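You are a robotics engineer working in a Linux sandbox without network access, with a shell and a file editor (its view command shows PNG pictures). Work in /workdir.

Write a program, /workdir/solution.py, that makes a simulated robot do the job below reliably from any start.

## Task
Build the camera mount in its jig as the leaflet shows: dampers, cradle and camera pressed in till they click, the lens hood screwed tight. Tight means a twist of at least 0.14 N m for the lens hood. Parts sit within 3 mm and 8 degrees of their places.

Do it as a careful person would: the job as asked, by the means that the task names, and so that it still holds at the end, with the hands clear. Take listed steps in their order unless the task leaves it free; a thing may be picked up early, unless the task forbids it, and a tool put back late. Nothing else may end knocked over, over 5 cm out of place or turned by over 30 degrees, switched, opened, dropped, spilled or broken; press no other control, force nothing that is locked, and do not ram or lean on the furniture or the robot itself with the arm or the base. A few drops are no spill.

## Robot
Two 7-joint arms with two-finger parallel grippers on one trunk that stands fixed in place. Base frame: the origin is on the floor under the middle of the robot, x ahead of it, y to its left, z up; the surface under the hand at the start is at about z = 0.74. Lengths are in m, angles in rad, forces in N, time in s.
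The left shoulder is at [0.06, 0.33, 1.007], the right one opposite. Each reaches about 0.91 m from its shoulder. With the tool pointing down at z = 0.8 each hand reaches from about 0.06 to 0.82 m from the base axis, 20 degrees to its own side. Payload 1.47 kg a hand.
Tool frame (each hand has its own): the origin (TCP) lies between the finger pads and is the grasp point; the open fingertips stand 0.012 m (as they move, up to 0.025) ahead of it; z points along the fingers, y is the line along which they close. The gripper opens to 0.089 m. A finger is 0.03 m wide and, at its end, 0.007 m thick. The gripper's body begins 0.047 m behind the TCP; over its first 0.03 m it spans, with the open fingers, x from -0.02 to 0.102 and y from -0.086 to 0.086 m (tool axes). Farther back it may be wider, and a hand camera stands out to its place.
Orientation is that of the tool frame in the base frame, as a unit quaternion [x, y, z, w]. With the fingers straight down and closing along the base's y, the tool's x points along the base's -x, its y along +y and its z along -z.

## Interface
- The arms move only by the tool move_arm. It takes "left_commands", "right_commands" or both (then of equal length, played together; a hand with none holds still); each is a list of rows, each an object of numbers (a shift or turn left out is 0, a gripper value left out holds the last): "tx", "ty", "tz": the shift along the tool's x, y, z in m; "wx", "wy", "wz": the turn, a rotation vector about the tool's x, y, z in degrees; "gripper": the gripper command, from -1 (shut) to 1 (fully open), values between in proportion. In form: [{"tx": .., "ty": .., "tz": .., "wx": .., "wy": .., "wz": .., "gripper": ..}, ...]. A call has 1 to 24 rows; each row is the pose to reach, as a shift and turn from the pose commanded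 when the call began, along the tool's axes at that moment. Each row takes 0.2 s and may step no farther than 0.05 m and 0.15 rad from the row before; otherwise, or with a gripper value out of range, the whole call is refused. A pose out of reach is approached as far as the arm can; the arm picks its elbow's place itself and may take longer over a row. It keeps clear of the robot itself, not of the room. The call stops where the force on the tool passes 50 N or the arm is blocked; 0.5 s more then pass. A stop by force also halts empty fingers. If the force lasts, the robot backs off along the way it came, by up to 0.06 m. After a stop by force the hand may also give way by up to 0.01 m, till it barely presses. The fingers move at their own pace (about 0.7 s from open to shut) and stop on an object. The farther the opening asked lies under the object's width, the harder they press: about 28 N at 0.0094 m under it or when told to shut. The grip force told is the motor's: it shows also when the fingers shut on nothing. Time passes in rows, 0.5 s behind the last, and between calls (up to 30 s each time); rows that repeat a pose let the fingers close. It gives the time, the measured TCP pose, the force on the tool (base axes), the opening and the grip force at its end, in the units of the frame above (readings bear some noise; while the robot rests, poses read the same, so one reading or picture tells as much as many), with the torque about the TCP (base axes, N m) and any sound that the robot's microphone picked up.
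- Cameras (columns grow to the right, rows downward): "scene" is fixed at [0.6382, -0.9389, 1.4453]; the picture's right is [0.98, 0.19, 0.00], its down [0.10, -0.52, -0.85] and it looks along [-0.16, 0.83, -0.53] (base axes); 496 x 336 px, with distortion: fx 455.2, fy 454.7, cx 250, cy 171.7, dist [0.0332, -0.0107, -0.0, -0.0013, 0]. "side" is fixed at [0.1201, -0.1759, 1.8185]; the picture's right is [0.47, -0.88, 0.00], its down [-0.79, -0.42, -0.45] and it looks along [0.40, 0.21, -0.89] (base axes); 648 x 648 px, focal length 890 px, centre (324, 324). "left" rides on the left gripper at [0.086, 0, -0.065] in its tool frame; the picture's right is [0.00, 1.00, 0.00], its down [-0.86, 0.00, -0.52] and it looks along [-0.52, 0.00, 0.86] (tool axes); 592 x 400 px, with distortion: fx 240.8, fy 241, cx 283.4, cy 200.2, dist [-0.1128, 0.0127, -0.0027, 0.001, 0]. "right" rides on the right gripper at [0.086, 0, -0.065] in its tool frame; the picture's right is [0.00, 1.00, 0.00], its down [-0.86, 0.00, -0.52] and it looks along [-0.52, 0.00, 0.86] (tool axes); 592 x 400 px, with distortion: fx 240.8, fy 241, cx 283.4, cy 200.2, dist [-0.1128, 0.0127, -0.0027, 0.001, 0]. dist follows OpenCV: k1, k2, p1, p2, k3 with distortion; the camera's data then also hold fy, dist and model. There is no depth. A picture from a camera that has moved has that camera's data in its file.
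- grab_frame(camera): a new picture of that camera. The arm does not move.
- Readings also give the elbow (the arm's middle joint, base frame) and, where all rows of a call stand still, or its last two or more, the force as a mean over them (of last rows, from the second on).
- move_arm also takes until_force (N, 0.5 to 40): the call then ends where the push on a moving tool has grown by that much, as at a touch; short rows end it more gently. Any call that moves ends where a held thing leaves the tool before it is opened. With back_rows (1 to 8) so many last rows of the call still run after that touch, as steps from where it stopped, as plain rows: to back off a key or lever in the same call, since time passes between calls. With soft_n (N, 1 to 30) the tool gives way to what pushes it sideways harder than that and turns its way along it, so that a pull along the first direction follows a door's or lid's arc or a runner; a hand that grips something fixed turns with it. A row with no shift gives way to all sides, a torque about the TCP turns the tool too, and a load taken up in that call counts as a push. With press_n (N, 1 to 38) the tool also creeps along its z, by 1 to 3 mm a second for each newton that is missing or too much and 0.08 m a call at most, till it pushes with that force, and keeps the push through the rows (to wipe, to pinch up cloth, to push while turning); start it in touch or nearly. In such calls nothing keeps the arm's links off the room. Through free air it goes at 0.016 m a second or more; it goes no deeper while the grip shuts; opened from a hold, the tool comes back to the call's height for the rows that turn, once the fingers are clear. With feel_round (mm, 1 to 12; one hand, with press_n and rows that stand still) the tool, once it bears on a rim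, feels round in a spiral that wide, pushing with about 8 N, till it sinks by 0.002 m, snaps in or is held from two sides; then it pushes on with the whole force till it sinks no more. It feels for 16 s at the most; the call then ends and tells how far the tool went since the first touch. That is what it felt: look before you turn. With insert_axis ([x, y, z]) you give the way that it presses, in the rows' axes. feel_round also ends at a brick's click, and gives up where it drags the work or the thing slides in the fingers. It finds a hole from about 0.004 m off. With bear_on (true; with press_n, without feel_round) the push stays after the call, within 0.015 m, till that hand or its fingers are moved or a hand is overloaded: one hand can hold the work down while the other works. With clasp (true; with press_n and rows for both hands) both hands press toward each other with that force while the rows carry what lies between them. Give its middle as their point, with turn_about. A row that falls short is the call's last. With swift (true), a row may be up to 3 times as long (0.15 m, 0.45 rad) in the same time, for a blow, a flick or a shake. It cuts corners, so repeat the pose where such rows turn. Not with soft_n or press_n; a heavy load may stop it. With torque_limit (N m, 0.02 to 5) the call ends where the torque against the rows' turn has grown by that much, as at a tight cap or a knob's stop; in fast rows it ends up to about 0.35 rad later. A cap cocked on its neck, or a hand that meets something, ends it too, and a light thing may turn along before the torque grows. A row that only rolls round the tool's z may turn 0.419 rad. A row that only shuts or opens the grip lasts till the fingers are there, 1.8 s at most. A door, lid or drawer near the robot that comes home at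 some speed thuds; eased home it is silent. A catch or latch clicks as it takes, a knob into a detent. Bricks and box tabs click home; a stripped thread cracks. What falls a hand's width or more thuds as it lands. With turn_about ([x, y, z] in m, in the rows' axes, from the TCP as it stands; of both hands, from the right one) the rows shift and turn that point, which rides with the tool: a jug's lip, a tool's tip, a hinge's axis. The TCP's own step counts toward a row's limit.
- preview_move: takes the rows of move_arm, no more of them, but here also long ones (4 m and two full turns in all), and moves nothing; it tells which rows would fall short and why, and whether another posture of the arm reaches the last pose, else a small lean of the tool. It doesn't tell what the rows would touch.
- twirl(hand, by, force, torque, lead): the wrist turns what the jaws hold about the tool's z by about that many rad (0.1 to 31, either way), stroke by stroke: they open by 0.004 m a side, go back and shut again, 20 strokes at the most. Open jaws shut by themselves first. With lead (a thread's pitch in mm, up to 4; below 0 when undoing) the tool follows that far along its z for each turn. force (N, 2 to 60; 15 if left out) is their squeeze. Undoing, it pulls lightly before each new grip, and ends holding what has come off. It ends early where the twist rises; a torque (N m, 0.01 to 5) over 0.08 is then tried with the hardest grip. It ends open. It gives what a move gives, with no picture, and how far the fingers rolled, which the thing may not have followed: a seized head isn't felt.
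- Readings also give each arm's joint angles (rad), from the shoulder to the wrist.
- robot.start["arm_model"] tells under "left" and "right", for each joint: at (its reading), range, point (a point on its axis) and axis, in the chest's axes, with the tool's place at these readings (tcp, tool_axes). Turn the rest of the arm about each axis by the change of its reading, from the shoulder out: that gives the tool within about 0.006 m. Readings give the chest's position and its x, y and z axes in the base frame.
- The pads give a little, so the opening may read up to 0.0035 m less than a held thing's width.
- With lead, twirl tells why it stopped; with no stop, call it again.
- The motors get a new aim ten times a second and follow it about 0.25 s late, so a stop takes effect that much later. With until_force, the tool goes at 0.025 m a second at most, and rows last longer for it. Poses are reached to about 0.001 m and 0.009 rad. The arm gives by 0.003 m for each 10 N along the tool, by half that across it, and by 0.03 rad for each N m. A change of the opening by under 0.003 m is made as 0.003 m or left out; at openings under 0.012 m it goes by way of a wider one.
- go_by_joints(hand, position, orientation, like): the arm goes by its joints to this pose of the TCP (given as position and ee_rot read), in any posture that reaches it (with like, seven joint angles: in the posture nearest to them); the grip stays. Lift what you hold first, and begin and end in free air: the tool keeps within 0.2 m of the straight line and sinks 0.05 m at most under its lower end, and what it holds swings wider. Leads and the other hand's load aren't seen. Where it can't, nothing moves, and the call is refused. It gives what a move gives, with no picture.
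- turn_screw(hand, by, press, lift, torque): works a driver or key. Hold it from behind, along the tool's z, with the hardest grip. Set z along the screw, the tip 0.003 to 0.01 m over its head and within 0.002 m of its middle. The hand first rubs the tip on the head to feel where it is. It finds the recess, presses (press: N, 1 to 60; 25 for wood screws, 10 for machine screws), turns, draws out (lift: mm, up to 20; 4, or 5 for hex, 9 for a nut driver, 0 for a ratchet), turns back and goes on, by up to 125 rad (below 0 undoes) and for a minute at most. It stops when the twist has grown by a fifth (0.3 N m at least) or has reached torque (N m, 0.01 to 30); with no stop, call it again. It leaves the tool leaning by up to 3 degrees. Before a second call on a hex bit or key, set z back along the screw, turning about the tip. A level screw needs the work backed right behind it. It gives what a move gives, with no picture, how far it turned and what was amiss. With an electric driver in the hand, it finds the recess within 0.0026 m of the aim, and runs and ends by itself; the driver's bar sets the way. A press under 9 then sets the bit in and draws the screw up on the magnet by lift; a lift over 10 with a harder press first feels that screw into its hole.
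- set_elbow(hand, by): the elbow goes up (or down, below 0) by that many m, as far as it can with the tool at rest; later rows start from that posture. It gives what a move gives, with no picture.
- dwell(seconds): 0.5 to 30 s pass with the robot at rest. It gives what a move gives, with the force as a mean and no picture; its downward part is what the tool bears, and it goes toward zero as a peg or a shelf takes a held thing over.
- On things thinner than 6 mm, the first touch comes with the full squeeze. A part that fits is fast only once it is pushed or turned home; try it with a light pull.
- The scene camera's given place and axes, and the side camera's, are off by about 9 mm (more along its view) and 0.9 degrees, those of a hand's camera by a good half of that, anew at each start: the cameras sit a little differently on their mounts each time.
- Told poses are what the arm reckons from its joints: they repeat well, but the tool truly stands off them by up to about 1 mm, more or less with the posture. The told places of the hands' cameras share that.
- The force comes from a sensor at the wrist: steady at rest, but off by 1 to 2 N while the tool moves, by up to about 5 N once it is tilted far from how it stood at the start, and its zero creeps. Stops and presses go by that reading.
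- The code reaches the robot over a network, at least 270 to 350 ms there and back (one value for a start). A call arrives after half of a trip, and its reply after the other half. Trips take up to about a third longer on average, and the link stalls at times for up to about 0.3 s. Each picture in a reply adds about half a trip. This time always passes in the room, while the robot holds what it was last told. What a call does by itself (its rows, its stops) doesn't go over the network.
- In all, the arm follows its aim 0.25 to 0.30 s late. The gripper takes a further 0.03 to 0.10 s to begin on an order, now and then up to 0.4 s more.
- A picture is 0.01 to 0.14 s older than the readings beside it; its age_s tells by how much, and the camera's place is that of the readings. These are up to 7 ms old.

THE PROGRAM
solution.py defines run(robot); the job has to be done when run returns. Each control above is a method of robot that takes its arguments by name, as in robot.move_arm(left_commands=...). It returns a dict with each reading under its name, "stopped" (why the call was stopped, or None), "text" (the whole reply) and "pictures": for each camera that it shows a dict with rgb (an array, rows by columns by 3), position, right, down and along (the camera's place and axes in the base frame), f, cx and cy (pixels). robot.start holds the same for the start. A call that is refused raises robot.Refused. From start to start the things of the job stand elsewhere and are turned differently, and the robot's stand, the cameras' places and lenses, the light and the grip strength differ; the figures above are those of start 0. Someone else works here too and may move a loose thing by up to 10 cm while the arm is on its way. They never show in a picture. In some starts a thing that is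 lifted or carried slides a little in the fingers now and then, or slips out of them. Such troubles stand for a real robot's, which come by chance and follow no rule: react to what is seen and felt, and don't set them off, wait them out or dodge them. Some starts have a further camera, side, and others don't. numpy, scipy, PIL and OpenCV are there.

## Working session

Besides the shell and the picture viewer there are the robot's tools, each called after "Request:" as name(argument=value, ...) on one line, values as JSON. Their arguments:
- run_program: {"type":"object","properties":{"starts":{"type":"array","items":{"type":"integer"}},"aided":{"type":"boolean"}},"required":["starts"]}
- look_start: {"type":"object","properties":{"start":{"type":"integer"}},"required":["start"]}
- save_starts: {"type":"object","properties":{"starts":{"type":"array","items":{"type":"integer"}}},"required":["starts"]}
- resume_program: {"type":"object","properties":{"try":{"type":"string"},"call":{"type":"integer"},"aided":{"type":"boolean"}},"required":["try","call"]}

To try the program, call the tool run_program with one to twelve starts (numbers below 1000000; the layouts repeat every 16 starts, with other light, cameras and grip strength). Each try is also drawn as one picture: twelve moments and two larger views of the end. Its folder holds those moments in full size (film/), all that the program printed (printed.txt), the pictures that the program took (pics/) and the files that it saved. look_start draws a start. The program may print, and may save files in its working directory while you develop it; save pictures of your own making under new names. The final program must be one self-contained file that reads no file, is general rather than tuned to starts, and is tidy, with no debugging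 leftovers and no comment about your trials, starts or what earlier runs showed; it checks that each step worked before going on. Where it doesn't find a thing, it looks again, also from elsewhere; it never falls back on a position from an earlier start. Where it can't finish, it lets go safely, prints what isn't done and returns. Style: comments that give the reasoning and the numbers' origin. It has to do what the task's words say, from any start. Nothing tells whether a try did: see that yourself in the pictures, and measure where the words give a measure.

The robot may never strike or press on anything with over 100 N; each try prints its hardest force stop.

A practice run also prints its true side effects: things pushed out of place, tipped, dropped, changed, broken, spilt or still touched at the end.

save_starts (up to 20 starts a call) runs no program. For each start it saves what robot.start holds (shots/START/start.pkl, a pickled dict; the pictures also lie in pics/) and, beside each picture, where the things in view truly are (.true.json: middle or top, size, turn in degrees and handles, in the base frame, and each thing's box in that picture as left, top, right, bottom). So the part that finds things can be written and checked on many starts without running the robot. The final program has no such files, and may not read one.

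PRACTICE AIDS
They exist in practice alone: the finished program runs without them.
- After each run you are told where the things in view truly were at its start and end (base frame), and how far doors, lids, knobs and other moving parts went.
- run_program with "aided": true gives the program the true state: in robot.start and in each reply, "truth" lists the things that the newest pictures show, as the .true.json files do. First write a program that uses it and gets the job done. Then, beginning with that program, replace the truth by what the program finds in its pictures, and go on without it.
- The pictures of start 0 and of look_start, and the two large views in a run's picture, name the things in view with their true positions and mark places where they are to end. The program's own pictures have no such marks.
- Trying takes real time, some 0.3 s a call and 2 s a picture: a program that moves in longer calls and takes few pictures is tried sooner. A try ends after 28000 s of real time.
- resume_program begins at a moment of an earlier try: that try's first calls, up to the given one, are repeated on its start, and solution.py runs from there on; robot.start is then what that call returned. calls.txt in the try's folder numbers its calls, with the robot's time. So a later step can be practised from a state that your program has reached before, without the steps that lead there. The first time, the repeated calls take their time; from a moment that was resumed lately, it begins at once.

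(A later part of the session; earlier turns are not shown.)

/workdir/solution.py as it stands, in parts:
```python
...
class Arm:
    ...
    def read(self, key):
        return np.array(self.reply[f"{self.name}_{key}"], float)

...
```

```bash
cd /workdir; sed -n 1421,1740p solution.py
```

```text
        holes = [apply(P, np.r_[seat[:2, 3], -5 * MM]) for seat in DAMPERS.seats]
        hooked = [hole for hole, seat in itertools.product(holes, DAMPERS.seats)
                  if flat_distance(hole, apply(self.plate, seat[:3, 3])) < 6 * MM]
        if hooked:
            pivot = max(hooked, key=lambda hole: hole[2])
            arm.line(pose(pivot, swing(P[:3, 2], UP)) @ pose(-pivot) @ arm.tool, 4 * MM)

    def let_go(self, arm):
        opening, arm.load = arm.load.grasp.opening, None
        arm.grip(opening)

    def see_load(self, arm):
        """Measure the part in the fingers, where it may have slid; returns the picture."""
        load, view = arm.load, arm.look()
        if abs(arm.gap - load.grasp.gap) > 3 * MM:
            raise Setback(f"the {load.kind.name} has slipped")
        # Over the dark assembly the camera's body is told by its lightness.  Little of a held part
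        # shows, so each guess of how far it slid down and swung between the pads is tried by itself.
        layers = [("light" if name == "pale" else name, *rest) for name, *rest in load.kind.layers]
        P, share = None, 0
        for swung, slid in itertools.product((0, 6, -6, 14, -14), (0, 3, 6, 10)):
            guess = shifted(view.tool @ pose(rotation=about("y", swung)) @ load.place, -way_out(view.tool) * slid * MM)
            spread = (0.4, 0.3, 0.8, 0.1, 0.7, 0.1) if P is None else (0.8, 0.3, 2, 0.1, 3, 0.1)
            tried = fit(layers, [view], guess, spread, view.tool[:3, :3], 4)
            if P is None or tried[1] > share + 0.1:
                P, share = tried
            if share > 0.9 * load.kind.sure:
                break
        if share < 0.6 * load.kind.sure:
            raise Setback(f"the {load.kind.name} is not seen in the fingers")
        load.place = inv(view.tool) @ P
        view.fingers += moved(P, load.kind.solid)
        return view

    def set_down(self, hold):
        """Lower the load till it is felt to touch, and let go."""
        if hold is None:
            raise Setback("there is no free place on the table")
        arm = hold.arm
        self.travel(arm, shifted(hold.place @ inv(arm.load.place), UP * CLEAR))
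        arm.line(shifted(hold.place @ inv(arm.load.place), UP * 0.025))
        arm.feel(-UP * 0.03, 1.4 * MM)
        self.let_go(arm)
        self.leads[hold.kind].insert(0, hold.place[:3, 3])
        self.table.enter(moved(hold.place, hold.kind.solid))

    def put_away(self, arm):
        """Set the load down in the open, however it now sits in the fingers."""
        self.set_down(self.resting_place(arm, arm.load.kind, replace(arm.load.grasp, tool=inv(arm.load.place))))

    def shift(self, kind, P, endings=None):
        """Take a part to a resting place; tells whether a hand could get at it."""
        picks = [self.hold(arm, kind, grasp, P) for arm in self.arms.values() for grasp in kind.grasps]
        for pick in sorted(filter(None, picks), key=lambda pick: pick.cost)[:4]:
            place = self.resting_place(pick.arm, kind, pick.grasp, endings)
            if place:
                self.pick(pick)
                self.set_down(place)
                return True
        return False

    def drag(self, P):
        """Draw a damper that has rolled against something 30 mm into the open; tells whether a hand could.

        Fingertips 14 mm apart cage its ball from above.  They meet it 6 mm over its middle, just
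        higher than the fixtures, and feel their way there from 3 mm above.
        """
        ball, clearance, drags = apply(P, UP * BALL * MM), self.table.clearance(), []
        for arm, yaw, lean, across, sign in itertools.product(self.arms.values(), range(0, 360, 15), (0, 15),
                                                              (0, 9, -9), (1, -1)):
            R = about("z", arm.bearing(P)) @ about("y", -lean) @ attitude(yaw)          # leaning, it reaches farther
            T = pose(ball + UP * 9 * MM - R @ [across * MM, 0, fingertip(14 * MM)], R)
            path = np.linspace(0, sign * 0.03 * unit(R[:, 1] * [1, 1, 0]), 4)
            if (all(self.table.room(apply(shifted(T, by), hand_skin(14))) for by in path)
                    and all(arm.posture(shifted(T, by)) is not None for by in (path[-1], UP * CLEAR))):
                gain = clearance[tuple(cell_of(ball + path).T)].mean() / MM
                cost = arm.strain(T) + (lean + abs(across)) / 3 - gain
                drags.append((Hold(arm, DAMPERS, Grasp(inv(P) @ T, 0, 14 * MM, 0, "shift"), P, cost), path[-1]))
        if drags:
            hold, way = min(drags, key=lambda drag: drag[0].cost)
            self.close_in(hold)
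            hold.arm.feel(-UP * 6 * MM, 1 * MM)
            hold.arm.unhindered(hold.arm.nudge(way))
            self.leads[DAMPERS].insert(0, self.leads[DAMPERS].pop() + way)
        return bool(drags)

    def make_room(self, spot):
        """Take away the nearest loose part that is within a hand's reach (90 mm) of a spot."""
        distance, kind, i = min(((flat_distance(lead, spot), kind, i) for kind in KINDS
                                 for i, lead in enumerate(self.leads[kind]) if flat_distance(lead, spot) > 0.015),
                                key=lambda entry: entry[0], default=(1, None, None))
        if distance < 0.09:
            self.leads[kind].insert(0, self.leads[kind].pop(i))
            self.shift(kind, self.find(kind))

    def hand_over(self, giver):
        """Pass the load to the other hand, which takes it by its top and has its own camera below, out of the way.

        For a damper that is held by its ball the hands lean 45 degrees toward each other.  For a
        part that is held by its foot they lie level, and their fingers pass each other.
        """
        kind, taker = giver.load.kind, self.arms[OTHER[giver.name]]
        grasp, hand = kind.grasps[0], hand_skin(round(kind.grasps[0].opening / MM))
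        lean, heights = (45, (0.11, 0.14, 0.26)) if kind is DAMPERS else (90, (0.2, 0.26))
        for best, x, height, heading in itertools.product((-1, -2), (0.46, 0.5, 0.42), heights, (0, 15, -15, 30, -30)):
            taking = pose((x, 0, self.table.level + height), attitude(-taker.side * 90 + heading, -lean))
            D = taking @ inv(grasp.tool)
            giving = sorted((D @ turn @ inv(giver.load.place) for turn in kind.turns),
                            key=lambda T: T[:3, 2] @ taking[:3, 0] if kind is DAMPERS else T[0, 0])[best]
            stations = [taking @ pose((0, y, z)) for y, z in ((0, -0.14), (-0.04, -0.05), (0.04, -0.05), (0, 0))]
            stops = [(giver, giving), (giver, giving @ pose((0, 0, -0.1)))] + [(taker, T) for T in stations]
            if all(arm.posture(T) is not None and self.table.room(apply(T, hand)) >= 9 for arm, T in stops):
                break
        else:
            raise Setback("the hands have no place to meet")
        self.travel(giver, giving)
        taker.grip(grasp.opening)
        self.travel(taker, stations[0])
        try:
            D = giver.tool @ inv(giving) @ D
            views = []
            for T in stations[1:3]:
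                taker.line(T, 0.02)
                views.append(taker.look())
                views[-1].fingers += moved(giver.tool, fingers(giver.gap)[:2])
            D, share = fit(kind.layers, views, D, (3, 3, 3, 6, 6, 0.01), D[:3, :3], reach=10)
            if share < 0.6 * kind.sure:
                raise Setback(f"the {kind.name} is not seen in the fingers")
            taker.line(D @ grasp.tool @ pose((0, 0, -0.045)), 0.02)
            if taker.feel(taker.tool[:3, 2] * 0.045):
                raise Setback("the hands touched")
            taker.settle(D @ grasp.tool)
            self.seize(taker, kind, grasp)
        except Setback:
            taker.grip(grasp.opening)
            taker.line(taker.tool @ pose((0, 0, -0.14)), 0.02)
            self.park(taker)
            raise
        self.let_go(giver)
        giver.line(giver.tool @ pose((0, 0, -0.1)), 0.02)
        self.park(giver)
        return taker

    def press(self, arm, unloaded, goal_height, limit):
        """Push the load down till it clicks or the force reaches the limit, then take the push off.

        Returns how far over its goal it stood.  In its lead-in a part stops 1 to 3 mm short;
        if it bears 7 N more than 5 mm short, it is on the rim.  The arm gives like a spring
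        (1.3 N/mm) and slides outward as it does, so each step leans 0.3 toward the shoulder,
        and it yields 0.25 mm to each newton felt from the side.
        """
        start, sent = arm.tool[:3, 3], np.zeros(3)
        inward = unit((arm.shoulder - start) * [1, 1, 0])
        for _ in range(25):
            push, short = arm.force - unloaded, (arm.tool @ arm.load.place)[2, 3] - goal_height
            if arm.clicked or push[2] > (min(limit, 7) if short > 5 * MM else limit):
                break
            step = (0.3 * inward * (push[2] > 1) - UP) * 3 * MM + 0.25 * MM * push * [1, 1, 0]
            sent += step
            arm.unhindered(arm.nudge(step))
        arm.nudge(0.95 * (arm.tool[:3, 3] - start - sent), 4 * MM)
        return short

    def insert(self, arm):
        """Put the load in a free seat; if none is in reach with this grasp, on the table to be gripped anew."""
        load, kind = arm.load, arm.load.kind
        hold = self.hold_at_seat(arm, kind, load.grasp)
        if hold is None:
            return self.put_away(arm)
        seat, height = inv(self.plate) @ hold.place, hold.place[2, 3]

        def over_rim(by):
            return shifted(self.plate @ seat @ inv(load.place), UP * (kind.lead_in + by))

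        self.travel(arm, over_rim(0.03))
        arm.clicked = False
        for _ in range(3):
            self.see_load(arm)
            arm.line(over_rim(0.005), 0.012)
            drift = self.drift(self.see_load(arm))
            arm.settle(shifted(over_rim(0.005), drift))
            unloaded = arm.force
            arm.feel(-UP * (kind.lead_in + 0.007), 1.3 * MM)
            # A part that bears on the rim feels round for its hole; failing that, it is lifted and aimed anew.
            if self.press(arm, unloaded, height, kind.push) > 5 * MM and not arm.clicked:
                arm.rows([np.eye(4)] * 3, press_n=10, feel_round=3.5, insert_axis=(arm.tool[:3, :3].T @ -UP).tolist())
                self.press(arm, unloaded, height, kind.push)
            if arm.clicked or kind is HOODS:            # the hood is only set on its thread
                break
            arm.line(shifted(arm.tool, UP * 0.03), 0.012)
        else:
            raise Setback(f"the {kind.name} did not click")
        self.let_go(arm)
        self.fitted.append((kind, hold.seat))
        self.update_table()
        self.inspect(arm)

    def mount(self, kind):
        """Fit one part; one that can't be fitted from where it lies is first set down in the open."""
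        P = self.find(kind)
        endings = {(arm, grasp): self.hold_at_seat(arm, kind, grasp)
                   for arm in self.arms.values() for grasp in kind.grasps if grasp.use == "fit"}
        pick = self.plan(kind, P, endings)
        if pick:
            fitter = self.arms[OTHER[pick.arm.name]] if pick.grasp.use == "pass" else pick.arm
            if fitter is not self.measured_by:
                self.inspect(fitter)
            self.pick(pick)
            self.insert(self.hand_over(pick.arm) if pick.grasp.use == "pass" else pick.arm)
        elif not (self.shift(kind, P, endings) or kind is DAMPERS and self.drag(P)):
            self.table.enter(moved(P, kind.solid))
            self.make_room(P[:3, 3])
            raise Setback(f"no hand can get at the {kind.name}")

    def screw(self):
        """Screw the hood down its thread (0.8 mm a turn, 3 turns) and measure the twist that it then holds.

        The strokes keep to the middle of the wrist's range, since at its ends the elbow would
        swing round: 150 degrees each, so that eight do it.  A twist that rises within the first
        two turns is no sign that the hood is home.
        """
        seat = HOODS.seats[0]
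        hold = cheapest(self.hold(arm, HOODS, HOODS.grasps[0], self.plate @ seat) for arm in self.arms.values())
        if hold is None:
            raise Setback("no hand can stand upright over the hood")
        arm = hold.arm
        if arm is not self.measured_by:
            self.inspect(arm)
        self.close_in(hold)
        for _ in range(12):
            arm.line(pose(np.r_[self.plate[:2, 3], arm.tool[2, 3]], attitude(180 + arm.bearing(self.plate) + 75)))
            stopped = arm.call("twirl", hand=arm.name, by=np.radians(150), force=15, torque=0.18, lead=0.8)
            arm.unhindered(stopped, "twist")
            self.screwed += arm.reply["fingers rolled"]
            if stopped:
                break
        if self.screwed < 4 * np.pi or not stopped:     # it is cocked, or hasn't taken: off with it, to begin anew
            self.screwed = 0
            if "come off" in str(arm.call("twirl", hand=arm.name, by=-8 * np.pi, force=40, lead=-0.8)):
                self.vacate(seat)
                self.seize(arm, HOODS, hold.grasp)
            raise Setback("the lens hood did not run down its thread")
        self.seize(arm, HOODS, hold.grasp)
        unloaded = arm.read("torque")[2]
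        for _ in range(25):
            arm.unhindered(arm.rows([pose(rotation=about("z", 0.6))] * 3))      # up to 0.15 N m more each time
            twist = abs(arm.read("torque")[2] - unloaded)
            if twist > 0.185:                           # the 0.14 asked for, and twice the sensor's noise
                break
        self.let_go(arm)
        if twist <= 0.185:
            raise Setback("the lens hood is not tight")
        self.tight = True
        if arm.popped:
            self.inspect(arm)

    def recover(self):
        """After a setback: set down what is still held, open the fingers, and see where a lost part fell."""
        for arm in self.arms.values():
            if not arm.parked:
                arm.call("dwell", seconds=0.5)          # for fresh readings
                if arm.load and arm.gap < 3 * MM:
                    arm.load, self.leads = None, None
                if arm.load:
                    self.put_away(arm)
                elif arm.read("grip_force") > 5:
                    arm.grip(arm.gap + 0.014)

    def withdraw(self, arm):
        """Get the hand clear; a part for which no free place was reached is lowered onto what is below."""
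        if arm.load:
            arm.feel(-UP * 0.15)
            self.let_go(arm)
        self.park(arm)

    def undone(self):
        return ([f"{len(self.open_seats(kind))} x {kind.name} not fitted" for kind in KINDS if self.open_seats(kind)]
                + ["the lens hood is not tight"] * (not self.tight))

    def advance(self):
        """Do the next thing that is to be done."""
        missing = [kind for kind in KINDS if self.open_seats(kind)]
        if self.jig is None:
            self.get_bearings()
        elif self.leads is None:
            self.take_stock(self.survey())
        elif missing:
            self.mount(missing[0])
        else:
            self.screw()

    def attempt(self, step, *arguments):
        """Run a step and tell whether it worked; unreadable pictures show up as errors in the arithmetic."""
        try:
            step(*arguments)
        except (Setback, self.refused, ValueError, cv2.error) as trouble:
            print("Setback:", trouble)
            self.setbacks, self.measured_by = self.setbacks + 1, None
            return False
        return True


def run(robot):
    """Go step by step, recover after each setback, and give up only when many steps bring no part in."""
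    job, well = Job(robot), True
    for step in itertools.count():
        if well and not job.undone() or step > 24 + 6 * len(job.fitted):        # a smooth job takes nine steps
            break
        well = job.attempt(job.advance if well else job.recover)
    if not well:
        job.attempt(job.recover)
    for arm in job.arms.values():
        if not job.attempt(job.withdraw, arm):
            job.attempt(job.withdraw, arm)
    print("Not done: " + "; ".join(job.undone()) if job.undone() else "The camera mount is built.")
```

```bash
cd /workdir; cp solution.py final_039.py; md5sum solution.py; python -c "import ast;ast.parse(open('solution.py').read())"; grep -n "open(\|import os\|pickle\|truth" solution.py; ls runs | grep -E "start40[0-3][0-9]$" | head
```

```text
19d54577626235afe778d5f2195b9c79  solution.py
```

Request:
run_program(starts=[4000,4001,4002,4003,4004,4005,4006,4007,4008,4009,4010,4011])

```text
start 4000: the program ran to its end; ended at 646 s after 330 calls; force stops 0; side effects: none; picture: runs/039_start4000/film.png
truly, at the start (base frame, m): rubber damper middle [0.655, 0.236, 0.76], turned 63.0 degrees; rubber damper middle [0.431, 0.067, 0.76], turned 152.0 degrees; rubber damper middle [0.742, 0.134, 0.76], turned 13.0 degrees; rubber damper middle [0.529, 0.206, 0.76], turned 10.0 degrees; camera cradle middle [0.561, -0.196, 0.747], turned -64.0 degrees; mapping camera middle [0.672, -0.07, 0.766], turned 32.0 degrees; lens hood middle [0.463, 0.139, 0.749], turned -135.0 degrees; cradle rest middle [0.55, -0.1, 0.747], turned -90.0 degrees; hanger plate middle [0.58, 0.09, 0.764], turned -90.0 degrees; damper holder middle [0.565, 0.295, 0.747], turned -90.0 degrees
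truly, at the end (base frame, m): rubber damper middle [0.6, 0.133, 0.778], turned 51.0 degrees; rubber damper middle [0.562, 0.133, 0.778], turned -170.0 degrees; rubber damper middle [0.598, 0.047, 0.778], turned 69.0 degrees; rubber damper middle [0.56, 0.047, 0.778], turned -8.0 degrees; camera cradle middle [0.58, 0.09, 0.792], turned 89.0 degrees; mapping camera middle [0.58, 0.09, 0.814], turned 89.0 degrees; lens hood middle [0.58, 0.09, 0.844], turned -170.0 degrees
The camera mount is built.

start 4001: the program ran to its end; ended at 720 s after 357 calls; force stops 0; side effects: none; picture: runs/039_start4001/film.png
truly, at the start (base frame, m): rubber damper middle [0.668, 0.106, 0.76], turned 142.0 degrees; rubber damper middle [0.706, 0.193, 0.76], turned 47.0 degrees; rubber damper middle [0.367, 0.21, 0.76], turned -130.0 degrees; rubber damper middle [0.469, 0.148, 0.76], turned 90.0 degrees; camera cradle middle [0.411, -0.064, 0.747], turned 31.0 degrees; mapping camera middle [0.635, -0.043, 0.766], turned 118.0 degrees; lens hood middle [0.442, 0.082, 0.749], turned -61.0 degrees; cradle rest middle [0.55, -0.1, 0.747], turned -90.0 degrees; hanger plate middle [0.58, 0.09, 0.764], turned -90.0 degrees; damper holder middle [0.565, 0.295, 0.747], turned -90.0 degrees
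truly, at the end (base frame, m): rubber damper middle [0.56, 0.047, 0.778], turned 136.0 degrees; rubber damper middle [0.562, 0.133, 0.778], turned -5.0 degrees; rubber damper middle [0.598, 0.047, 0.778], turned -115.0 degrees; rubber damper middle [0.6, 0.133, 0.778], turned 99.0 degrees; camera cradle middle [0.58, 0.09, 0.792], turned 89.0 degrees; mapping camera middle [0.58, 0.09, 0.814], turned -91.0 degrees; lens hood middle [0.58, 0.09, 0.844], turned -58.0 degrees
Setback: the camera is not where it was
The camera mount is built.

start 4002: the program ran to its end; ended at 1028 s after 509 calls; force stops 0; side effects: none; picture: runs/039_start4002/film.png
truly, at the start (base frame, m): rubber damper middle [0.716, 0.241, 0.76], turned 75.0 degrees; rubber damper middle [0.724, 0.305, 0.76], turned 10.0 degrees; rubber damper middle [0.457, 0.084, 0.76], turned -9.0 degrees; rubber damper middle [0.703, -0.071, 0.76], turned -146.0 degrees; camera cradle middle [0.617, -0.188, 0.76], turned -148.0 degrees; mapping camera middle [0.843, -0.16, 0.766], turned -70.0 degrees; lens hood middle [0.528, -0.048, 0.749], turned 111.0 degrees; damper holder middle [0.615, 0.245, 0.747], turned -90.0 degrees; cradle rest middle [0.6, -0.15, 0.747], turned -90.0 degrees; hanger plate middle [0.63, 0.04, 0.764], turned -90.0 degrees
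truly, at the end (base frame, m): rubber damper middle [0.65, 0.083, 0.778], turned 96.0 degrees; rubber damper middle [0.61, -0.003, 0.778], turned -27.0 degrees; rubber damper middle [0.612, 0.083, 0.778], turned -5.0 degrees; rubber damper middle [0.648, -0.003, 0.778], turned -163.0 degrees; camera cradle middle [0.63, 0.04, 0.792], turned -91.0 degrees; mapping camera middle [0.63, 0.04, 0.814], turned -90.0 degrees; lens hood middle [0.63, 0.04, 0.844], turned 119.0 degrees
Setback: the right arm was stopped (stopped in row 4 (right hand): the held thing left the tool; the commanded pose is now the measured one)
Setback: the right arm was stopped (stopped in row 4 (right hand): the held thing left the tool; the commanded pose is now the measured one)
Setback: the right arm was stopped (stopped in row 8 (right hand): the held thing left the tool; the commanded pose is now the measured one)
The camera mount is built.

start 4003: the program ran to its end; ended at 716 s after 360 calls; force stops 0; side effects: none; picture: runs/039_start4003/film.png
truly, at the start (base frame, m): rubber damper middle [0.667, 0.042, 0.76], turned -12.0 degrees; rubber damper middle [0.701, -0.109, 0.76], turned 90.0 degrees; rubber damper middle [0.558, 0.197, 0.76], turned 61.0 degrees; rubber damper middle [0.467, -0.041, 0.76], turned -52.0 degrees; camera cradle middle [0.543, -0.256, 0.76], turned -158.0 degrees; mapping camera middle [0.695, -0.176, 0.766], turned 28.0 degrees; lens hood middle [0.676, -0.269, 0.749], turned 30.0 degrees; damper holder middle [0.565, 0.095, 0.747], turned -90.0 degrees; hanger plate middle [0.58, -0.11, 0.764], turned -90.0 degrees; cradle rest middle [0.565, -0.287, 0.747], turned -85.0 degrees; mount leaflet middle [0.875, -0.101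, 0.873], turned -94.0 degrees
truly, at the end (base frame, m): rubber damper middle [0.6, -0.067, 0.778], turned 11.0 degrees; rubber damper middle [0.598, -0.153, 0.778], turned 54.0 degrees; rubber damper middle [0.56, -0.153, 0.778], turned 47.0 degrees; rubber damper middle [0.562, -0.067, 0.778], turned -62.0 degrees; camera cradle middle [0.58, -0.11, 0.792], turned -91.0 degrees; mapping camera middle [0.58, -0.11, 0.814], turned 90.0 degrees; lens hood middle [0.58, -0.11, 0.844], turned 98.0 degrees
Setback: the lens hood is not where it was
The camera mount is built.

start 4004: the program ran to its end; ended at 695 s after 339 calls; force stops 0; side effects: none; picture: runs/039_start4004/film.png
truly, at the start (base frame, m): rubber damper middle [0.743, 0.3, 0.76], turned 115.0 degrees; rubber damper middle [0.44, 0.162, 0.76], turned 83.0 degrees; rubber damper middle [0.759, 0.397, 0.76], turned -15.0 degrees; rubber damper middle [0.524, 0.126, 0.76], turned -16.0 degrees; camera cradle middle [0.655, -0.262, 0.747], turned 99.0 degrees; mapping camera middle [0.801, -0.187, 0.766], turned 159.0 degrees; lens hood middle [0.728, 0.083, 0.749], turned 7.0 degrees; damper holder middle [0.615, 0.295, 0.747], turned -90.0 degrees; hanger plate middle [0.63, 0.09, 0.764], turned -90.0 degrees
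truly, at the end (base frame, m): rubber damper middle [0.648, 0.047, 0.778], turned 96.0 degrees; rubber damper middle [0.65, 0.133, 0.778], turned 94.0 degrees; rubber damper middle [0.612, 0.133, 0.778], turned -17.0 degrees; rubber damper middle [0.61, 0.047, 0.778], turned -22.0 degrees; camera cradle middle [0.63, 0.09, 0.792], turned -91.0 degrees; mapping camera middle [0.63, 0.09, 0.814], turned -91.0 degrees; lens hood middle [0.63, 0.09, 0.844], turned -10.0 degrees
The camera mount is built.

start 4005: the program ran to its end; ended at 730 s after 349 calls; force stops 0; side effects: none; picture: runs/039_start4005/film.png
truly, at the start (base frame, m): rubber damper middle [0.734, -0.183, 0.76], turned 153.0 degrees; rubber damper middle [0.657, -0.18, 0.76], turned -96.0 degrees; rubber damper middle [0.707, 0.2, 0.76], turned 80.0 degrees; rubber damper middle [0.55, -0.184, 0.76], turned 9.0 degrees; camera cradle middle [0.497, 0.006, 0.747], turned 25.0 degrees; mapping camera middle [0.685, -0.252, 0.766], turned -40.0 degrees; lens hood middle [0.771, -0.003, 0.749], turned -31.0 degrees; damper holder middle [0.615, 0.145, 0.747], turned -90.0 degrees; hanger plate middle [0.63, -0.06, 0.764], turned -90.0 degrees
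truly, at the end (base frame, m): rubber damper middle [0.61, -0.103, 0.778], turned 150.0 degrees; rubber damper middle [0.612, -0.017, 0.778], turned -84.0 degrees; rubber damper middle [0.65, -0.017, 0.778], turned 99.0 degrees; rubber damper middle [0.648, -0.103, 0.778], turned 0.0 degrees; camera cradle middle [0.63, -0.06, 0.792], turned 89.0 degrees; mapping camera middle [0.63, -0.06, 0.814], turned 90.0 degrees; lens hood middle [0.63, -0.06, 0.844], turned -68.0 degrees
The camera mount is built.

start 4006: the program ran to its end; ended at 703 s after 357 calls; force stops 0; side effects: none; picture: runs/039_start4006/film.png
truly, at the start (base frame, m): rubber damper middle [0.653, 0.114, 0.76], turned -87.0 degrees; rubber damper middle [0.49, 0.067, 0.76], turned 98.0 degrees; rubber damper middle [0.468, -0.002, 0.76], turned -107.0 degrees; rubber damper middle [0.697, 0.168, 0.76], turned -37.0 degrees; camera cradle middle [0.523, -0.215, 0.76], turned -119.0 degrees; mapping camera middle [0.699, -0.093, 0.766], turned -78.0 degrees; lens hood middle [0.659, 0.245, 0.749], turned -28.0 degrees; damper holder middle [0.565, 0.195, 0.747], turned -90.0 degrees; hanger plate middle [0.58, -0.01, 0.764], turned -90.0 degrees; cradle rest middle [0.55, -0.2, 0.747], turned -90.0 degrees
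truly, at the end (base frame, m): rubber damper middle [0.562, 0.033, 0.778], turned -101.0 degrees; rubber damper middle [0.6, 0.033, 0.778], turned 112.0 degrees; rubber damper middle [0.56, -0.053, 0.778], turned -113.0 degrees; rubber damper middle [0.598, -0.053, 0.778], turned 21.0 degrees; camera cradle middle [0.58, -0.01, 0.792], turned -91.0 degrees; mapping camera middle [0.58, -0.01, 0.814], turned -91.0 degrees; lens hood middle [0.58, -0.01, 0.844], turned -46.0 degrees
The camera mount is built.

start 4007: the program ran to its end; ended at 858 s after 436 calls; force stops 0; side effects: none; picture: runs/039_start4007/film.png
truly, at the start (base frame, m): rubber damper middle [0.55, 0.105, 0.76], turned 72.0 degrees; rubber damper middle [0.508, 0.15, 0.76], turned 32.0 degrees; rubber damper middle [0.729, -0.101, 0.76], turned -68.0 degrees; rubber damper middle [0.56, 0.15, 0.76], turned -98.0 degrees; camera cradle middle [0.581, -0.157, 0.756], turned -36.0 degrees; mapping camera middle [0.777, -0.197, 0.766], turned -82.0 degrees; lens hood middle [0.675, 0.374, 0.749], turned -59.0 degrees; cradle rest middle [0.633, -0.195, 0.747], turned -106.0 degrees; damper holder middle [0.665, 0.245, 0.747], turned -90.0 degrees; hanger plate middle [0.68, 0.04, 0.764], turned -90.0 degrees
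truly, at the end (base frame, m): rubber damper middle [0.66, -0.003, 0.778], turned 67.0 degrees; rubber damper middle [0.7, 0.083, 0.778], turned 42.0 degrees; rubber damper middle [0.698, -0.003, 0.778], turned 3.0 degrees; rubber damper middle [0.662, 0.083, 0.778], turned -99.0 degrees; camera cradle middle [0.68, 0.04, 0.792], turned -91.0 degrees; mapping camera middle [0.68, 0.04, 0.814], turned -91.0 degrees; lens hood middle [0.68, 0.04, 0.844], turned -56.0 degrees
Setback: the damper has slipped
Setback: the left arm was stopped (stopped in row 6 (left hand): the held thing left the tool; the commanded pose is now the measured one)
The camera mount is built.

start 4008: the program ran to its end; ended at 1764 s after 949 calls; force stops 0; side effects: dm hanger was pushed out of place; picture: runs/039_start4008/film.png
truly, at the start (base frame, m): rubber damper middle [0.736, -0.131, 0.76], turned 73.0 degrees; rubber damper middle [0.73, -0.195, 0.76], turned -127.0 degrees; rubber damper middle [0.725, -0.085, 0.76], turned 39.0 degrees; rubber damper middle [0.749, -0.026, 0.76], turned 48.0 degrees; camera cradle middle [0.45, -0.124, 0.747], turned -151.0 degrees; mapping camera middle [0.702, -0.36, 0.766], turned 149.0 degrees; lens hood middle [0.494, 0.102, 0.749], turned -147.0 degrees; damper holder middle [0.615, 0.095, 0.747], turned -90.0 degrees; hanger plate middle [0.63, -0.11, 0.764], turned -90.0 degrees; cradle rest middle [0.6, -0.3, 0.747], turned -90.0 degrees
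truly, at the end (base frame, m): rubber damper middle [0.41, 0.027, 0.76], turned 30.0 degrees; rubber damper middle [0.63, -0.067, 0.758], turned -84.0 degrees; rubber damper middle [0.373, 0.023, 0.76], turned -14.0 degrees; rubber damper middle [0.531, 0.18, 0.76], turned -86.0 degrees; camera cradle middle [0.45, -0.124, 0.747], turned -151.0 degrees; mapping camera middle [0.702, -0.36, 0.766], turned 149.0 degrees; lens hood middle [0.494, 0.102, 0.749], turned -147.0 degrees
Setback: the damper did not click
Setback: the damper is not in its seat
Setback: the damper did not click
Setback: no hand can get at the damper
Setback: the damper did not click
Setback: the damper did not click
Setback: the damper did not click
Setback: the damper did not click
Setback: the damper did not click
Setback: the damper did not click
Not done: 4 x damper not fitted; 1 x cradle not fitted; 1 x camera not fitted; 1 x lens hood not fitted; the lens hood is not tight

start 4009: the program ran to its end; ended at 776 s after 372 calls; force stops 0; side effects: none; picture: runs/039_start4009/film.png
truly, at the start (base frame, m): rubber damper middle [0.604, -0.071, 0.76], turned -150.0 degrees; rubber damper middle [0.471, 0.097, 0.76], turned -6.0 degrees; rubber damper middle [0.686, 0.087, 0.76], turned -129.0 degrees; rubber damper middle [0.672, 0.13, 0.76], turned 136.0 degrees; camera cradle middle [0.443, -0.103, 0.747], turned 88.0 degrees; mapping camera middle [0.645, -0.247, 0.766], turned 151.0 degrees; lens hood middle [0.664, -0.098, 0.749], turned -68.0 degrees; cradle rest middle [0.55, -0.15, 0.747], turned -90.0 degrees; damper holder middle [0.565, 0.245, 0.747], turned -90.0 degrees; hanger plate middle [0.58, 0.04, 0.764], turned -90.0 degrees
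truly, at the end (base frame, m): rubber damper middle [0.56, -0.003, 0.778], turned -123.0 degrees; rubber damper middle [0.562, 0.083, 0.778], turned -3.0 degrees; rubber damper middle [0.598, -0.003, 0.778], turned -106.0 degrees; rubber damper middle [0.6, 0.083, 0.778], turned 138.0 degrees; camera cradle middle [0.58, 0.04, 0.792], turned 89.0 degrees; mapping camera middle [0.58, 0.04, 0.814], turned -91.0 degrees; lens hood middle [0.58, 0.04, 0.844], turned -56.0 degrees
Setback: the right arm was stopped (stopped in row 3 (right hand): the held thing left the tool; the commanded pose is now the measured one)
The camera mount is built.

start 4010: the program ran to its end; ended at 752 s after 378 calls; force stops 0; side effects: none; picture: runs/039_start4010/film.png
truly, at the start (base frame, m): rubber damper middle [0.44, 0.231, 0.76], turned -40.0 degrees; rubber damper middle [0.471, 0.074, 0.76], turned -103.0 degrees; rubber damper middle [0.437, 0.008, 0.76], turned 154.0 degrees; rubber damper middle [0.483, -0.08, 0.76], turned -59.0 degrees; camera cradle middle [0.553, -0.224, 0.757], turned -142.0 degrees; mapping camera middle [0.674, -0.311, 0.766], turned 149.0 degrees; lens hood middle [0.696, 0.147, 0.749], turned -144.0 degrees; cradle rest middle [0.566, -0.166, 0.747], turned -115.0 degrees; hanger plate middle [0.58, -0.01, 0.764], turned -90.0 degrees; damper holder middle [0.565, 0.195, 0.747], turned -90.0 degrees
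truly, at the end (base frame, m): rubber damper middle [0.598, -0.053, 0.778], turned -35.0 degrees; rubber damper middle [0.6, 0.033, 0.778], turned -78.0 degrees; rubber damper middle [0.562, 0.033, 0.778], turned 162.0 degrees; rubber damper middle [0.56, -0.053, 0.778], turned -54.0 degrees; camera cradle middle [0.58, -0.01, 0.792], turned -91.0 degrees; mapping camera middle [0.58, -0.01, 0.814], turned -91.0 degrees; lens hood middle [0.58, -0.01, 0.844], turned -127.0 degrees
Setback: the cradle is not where it was
The camera mount is built.

start 4011: the program ran to its end; ended at 842 s after 417 calls; force stops 0; side effects: none; picture: runs/039_start4011/film.png
truly, at the start (base frame, m): rubber damper middle [0.389, 0.09, 0.76], turned 135.0 degrees; rubber damper middle [0.692, 0.105, 0.76], turned -175.0 degrees; rubber damper middle [0.492, -0.065, 0.749], turned 79.0 degrees; rubber damper middle [0.744, -0.143, 0.76], turned -12.0 degrees; camera cradle middle [0.393, -0.169, 0.747], turned -82.0 degrees; mapping camera middle [0.693, -0.025, 0.766], turned 176.0 degrees; lens hood middle [0.408, -0.038, 0.749], turned -47.0 degrees; cradle rest middle [0.55, -0.25, 0.747], turned -90.0 degrees; damper holder middle [0.565, 0.145, 0.747], turned -90.0 degrees; hanger plate middle [0.58, -0.06, 0.764], turned -90.0 degrees
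truly, at the end (base frame, m): rubber damper middle [0.562, -0.017, 0.778], turned 168.0 degrees; rubber damper middle [0.56, -0.103, 0.778], turned -178.0 degrees; rubber damper middle [0.6, -0.017, 0.778], turned -91.0 degrees; rubber damper middle [0.598, -0.103, 0.778], turned -76.0 degrees; camera cradle middle [0.58, -0.06, 0.792], turned -91.0 degrees; mapping camera middle [0.58, -0.06, 0.814], turned 89.0 degrees; lens hood middle [0.58, -0.06, 0.844], turned -56.0 degrees
Setback: the right arm was stopped (stopped in row 3 (right hand): the held thing left the tool; the commanded pose is now the measured one)
The camera mount is built.
```

View /workdir/runs/039_start4008/film.png

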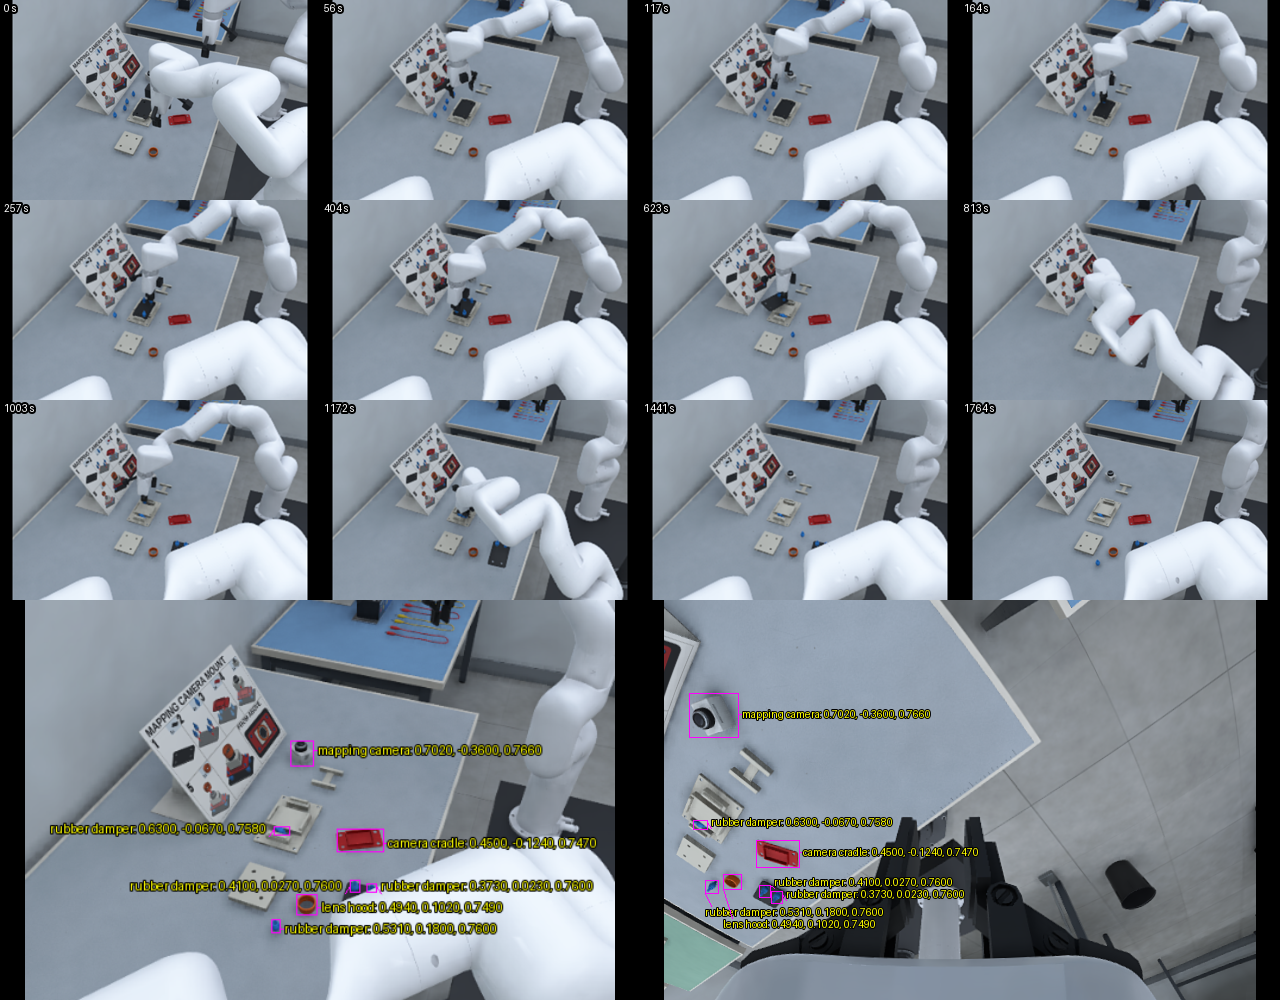

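```bash
cd /workdir; ls runs/039_start4008 runs/039_start4008/film; ls runs/039_start4008/pics | head -100 | tr '\n' ' '; echo; sed -n 1,200p runs/039_start4008/calls.txt | cut -c1-170
```

```text
runs/039_start4008:
calls.txt
film
film.png
pics
printed.txt
solution.py

runs/039_start4008/film:
00_0s.png
01_56s.png
02_117s.png
03_164s.png
04_257s.png
05_404s.png
06_623s.png
07_813s.png
08_1003s.png
09_1172s.png
10_1441s.png
11_1764s.png
000_left.json 000_left.png 000_right.json 000_right.png 000_scene.json 000_scene.png 000_side.json 000_side.png 005_left.json 005_left.png 008_left.json 008_left.png 010_left.json 010_left.png 013_left.json 013_left.png 017_right.json 017_right.png 019_right.json 019_right.png 022_right.json 022_right.png 024_right.json 024_right.png 028_right.json 028_right.png 031_right.json 031_right.png 033_right.json 033_right.png 036_right.json 036_right.png 038_right.json 038_right.png 045_left.json 045_left.png 051_left.json 051_left.png 053_left.json 053_left.png 056_left.json 056_left.png 061_left.json 061_left.png 068_right.json 068_right.png 070_right.json 070_right.png 073_right.json 073_right.png 075_right.json 075_right.png 079_right.json 079_right.png 082_right.json 082_right.png 089_right.json 089_right.png 092_right.json 092_right.png 107_right.json 107_right.png 109_right.json 109_right.png 112_right.json 112_right.png 114_right.json 114_right.png 118_right.json 118_right.png 122_right.json 122_right.png 128_right.json 128_right.png 130_right.json 130_right.png 145_right.json 145_right.png 147_right.json 147_right.png 149_right.json 149_right.png 151_right.json 151_right.png 155_right.json 155_right.png 158_right.json 158_right.png 166_right.json 166_right.png 168_right.json 168_right.png 185_right.json 185_right.png 187_right.json 187_right.png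 189_right.json 189_right.png 191_right.json 191_right.png 
1 3.9 s go_by_joints
2 7.5 s go_by_joints
3 10.9 s move_arm
4 11.2 s grab_frame
5 13.3 s move_arm
6 13.7 s grab_frame
7 16.2 s move_arm
8 16.6 s grab_frame
9 18.7 s move_arm
10 19.0 s grab_frame
11 22.2 s go_by_joints
12 25.5 s move_arm
13 25.9 s grab_frame
14 28.0 s move_arm
15 28.4 s grab_frame
16 31.0 s move_arm
17 31.3 s grab_frame
18 33.4 s move_arm
19 33.7 s grab_frame
20 40.6 s move_arm
21 44.0 s move_arm
22 44.3 s grab_frame
23 47.6 s move_arm
24 48.0 s grab_frame
25 52.1 s move_arm
26 52.4 s grab_frame
27 55.6 s move_arm
28 55.9 s grab_frame
29 59.4 s move_arm
30 59.8 s grab_frame
31 65.3 s move_arm
32 67.4 s go_by_joints
33 72.2 s move_arm
34 75.8 s move_arm
35 76.2 s grab_frame
36 78.0 s move_arm
37 81.6 s move_arm
38 83.1 s move_arm
39 83.5 s grab_frame
40 86.8 s move_arm
41 87.2 s grab_frame
42 90.1 s move_arm
43 90.4 s grab_frame
44 92.2 s move_arm
45 95.7 s move_arm
46 97.1 s move_arm
47 97.5 s grab_frame
48 107.5 s move_arm
49 110.9 s move_arm
50 112.4 s go_by_joints
51 117.0 s move_arm
52 117.3 s grab_frame
53 119.4 s move_arm
54 119.7 s grab_frame
55 123.5 s move_arm
56 123.9 s grab_frame
57 126.0 s move_arm
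58 126.4 s grab_frame
59 129.5 s move_arm
60 130.9 s move_arm
61 131.2 s grab_frame
62 132.8 s move_arm
63 136.6 s move_arm
64 137.0 s grab_frame
65 138.5 s move_arm
66 140.1 s move_arm
67 141.6 s move_arm
68 144.1 s move_arm
69 145.4 s move_arm
70 145.7 s grab_frame
71 147.7 s move_arm
72 148.1 s grab_frame
73 149.5 s move_arm
74 150.9 s move_arm
75 154.1 s move_arm
76 155.8 s move_arm
77 157.5 s move_arm
78 159.2 s move_arm
79 160.9 s move_arm
80 162.8 s move_arm
81 164.1 s move_arm
82 165.4 s move_arm
83 167.4 s move_arm
84 169.1 s move_arm
85 169.4 s grab_frame
86 171.5 s move_arm
87 171.8 s grab_frame
88 174.7 s move_arm
89 175.0 s grab_frame
90 177.1 s move_arm
91 177.4 s grab_frame
92 182.4 s move_arm
93 184.1 s move_arm
94 184.4 s grab_frame
95 186.0 s move_arm
96 187.2 s move_arm
97 191.1 s move_arm
98 191.4 s grab_frame
99 193.1 s move_arm
100 194.7 s move_arm
101 196.8 s move_arm
102 198.1 s move_arm
103 198.4 s grab_frame
104 200.3 s move_arm
105 200.8 s grab_frame
106 202.5 s move_arm
107 203.9 s move_arm
108 207.2 s move_arm
109 208.9 s move_arm
110 210.5 s move_arm
111 212.2 s move_arm
112 213.9 s move_arm
113 215.8 s move_arm
114 217.1 s move_arm
115 218.4 s move_arm
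116 220.3 s move_arm
117 222.1 s move_arm
118 222.4 s grab_frame
119 224.4 s move_arm
120 224.8 s grab_frame
121 227.4 s move_arm
122 227.7 s grab_frame
123 229.8 s move_arm
124 230.2 s grab_frame
125 233.8 s move_arm
126 235.6 s move_arm
127 235.9 s grab_frame
128 237.5 s move_arm
129 241.4 s move_arm
130 241.7 s grab_frame
131 243.2 s move_arm
132 244.5 s move_arm
133 245.8 s move_arm
134 247.4 s move_arm
135 249.9 s move_arm
136 251.2 s move_arm
137 251.5 s grab_frame
138 253.5 s move_arm
139 253.8 s grab_frame
140 255.3 s move_arm
141 256.6 s move_arm
142 259.1 s move_arm
143 260.7 s move_arm
144 262.4 s move_arm
145 264.1 s move_arm
146 265.8 s move_arm
147 267.4 s move_arm
148 269.1 s move_arm
149 271.2 s move_arm
150 272.5 s move_arm
151 273.8 s move_arm
152 275.6 s move_arm
153 277.3 s move_arm
154 277.6 s grab_frame
155 279.7 s move_arm
156 280.0 s grab_frame
157 282.9 s move_arm
158 283.2 s grab_frame
159 285.3 s move_arm
160 285.9 s grab_frame
161 288.5 s move_arm
162 289.9 s move_arm
163 290.3 s grab_frame
164 291.8 s move_arm
165 293.1 s move_arm
166 297.2 s move_arm
167 297.5 s grab_frame
168 299.1 s move_arm
169 300.4 s move_arm
170 302.0 s move_arm
171 303.9 s move_arm
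172 305.1 s move_arm
173 305.4 s grab_frame
174 307.6 s move_arm
175 307.9 s grab_frame
176 309.8 s move_arm
177 311.0 s move_arm
178 312.8 s move_arm
179 314.7 s move_arm
180 316.3 s move_arm
181 318.0 s move_arm
182 319.7 s move_arm
183 321.4 s move_arm
184 323.0 s move_arm
185 325.3 s move_arm
186 342.9 s move_arm
187 344.7 s move_arm
188 346.3 s move_arm
189 348.0 s move_arm
190 349.7 s move_arm
191 351.5 s move_arm
192 353.5 s move_arm
193 355.2 s move_arm
194 356.4 s move_arm
195 356.8 s grab_frame
196 358.5 s move_arm
197 358.9 s grab_frame
198 361.6 s move_arm
199 363.3 s move_arm
200 365.0 s move_arm
```

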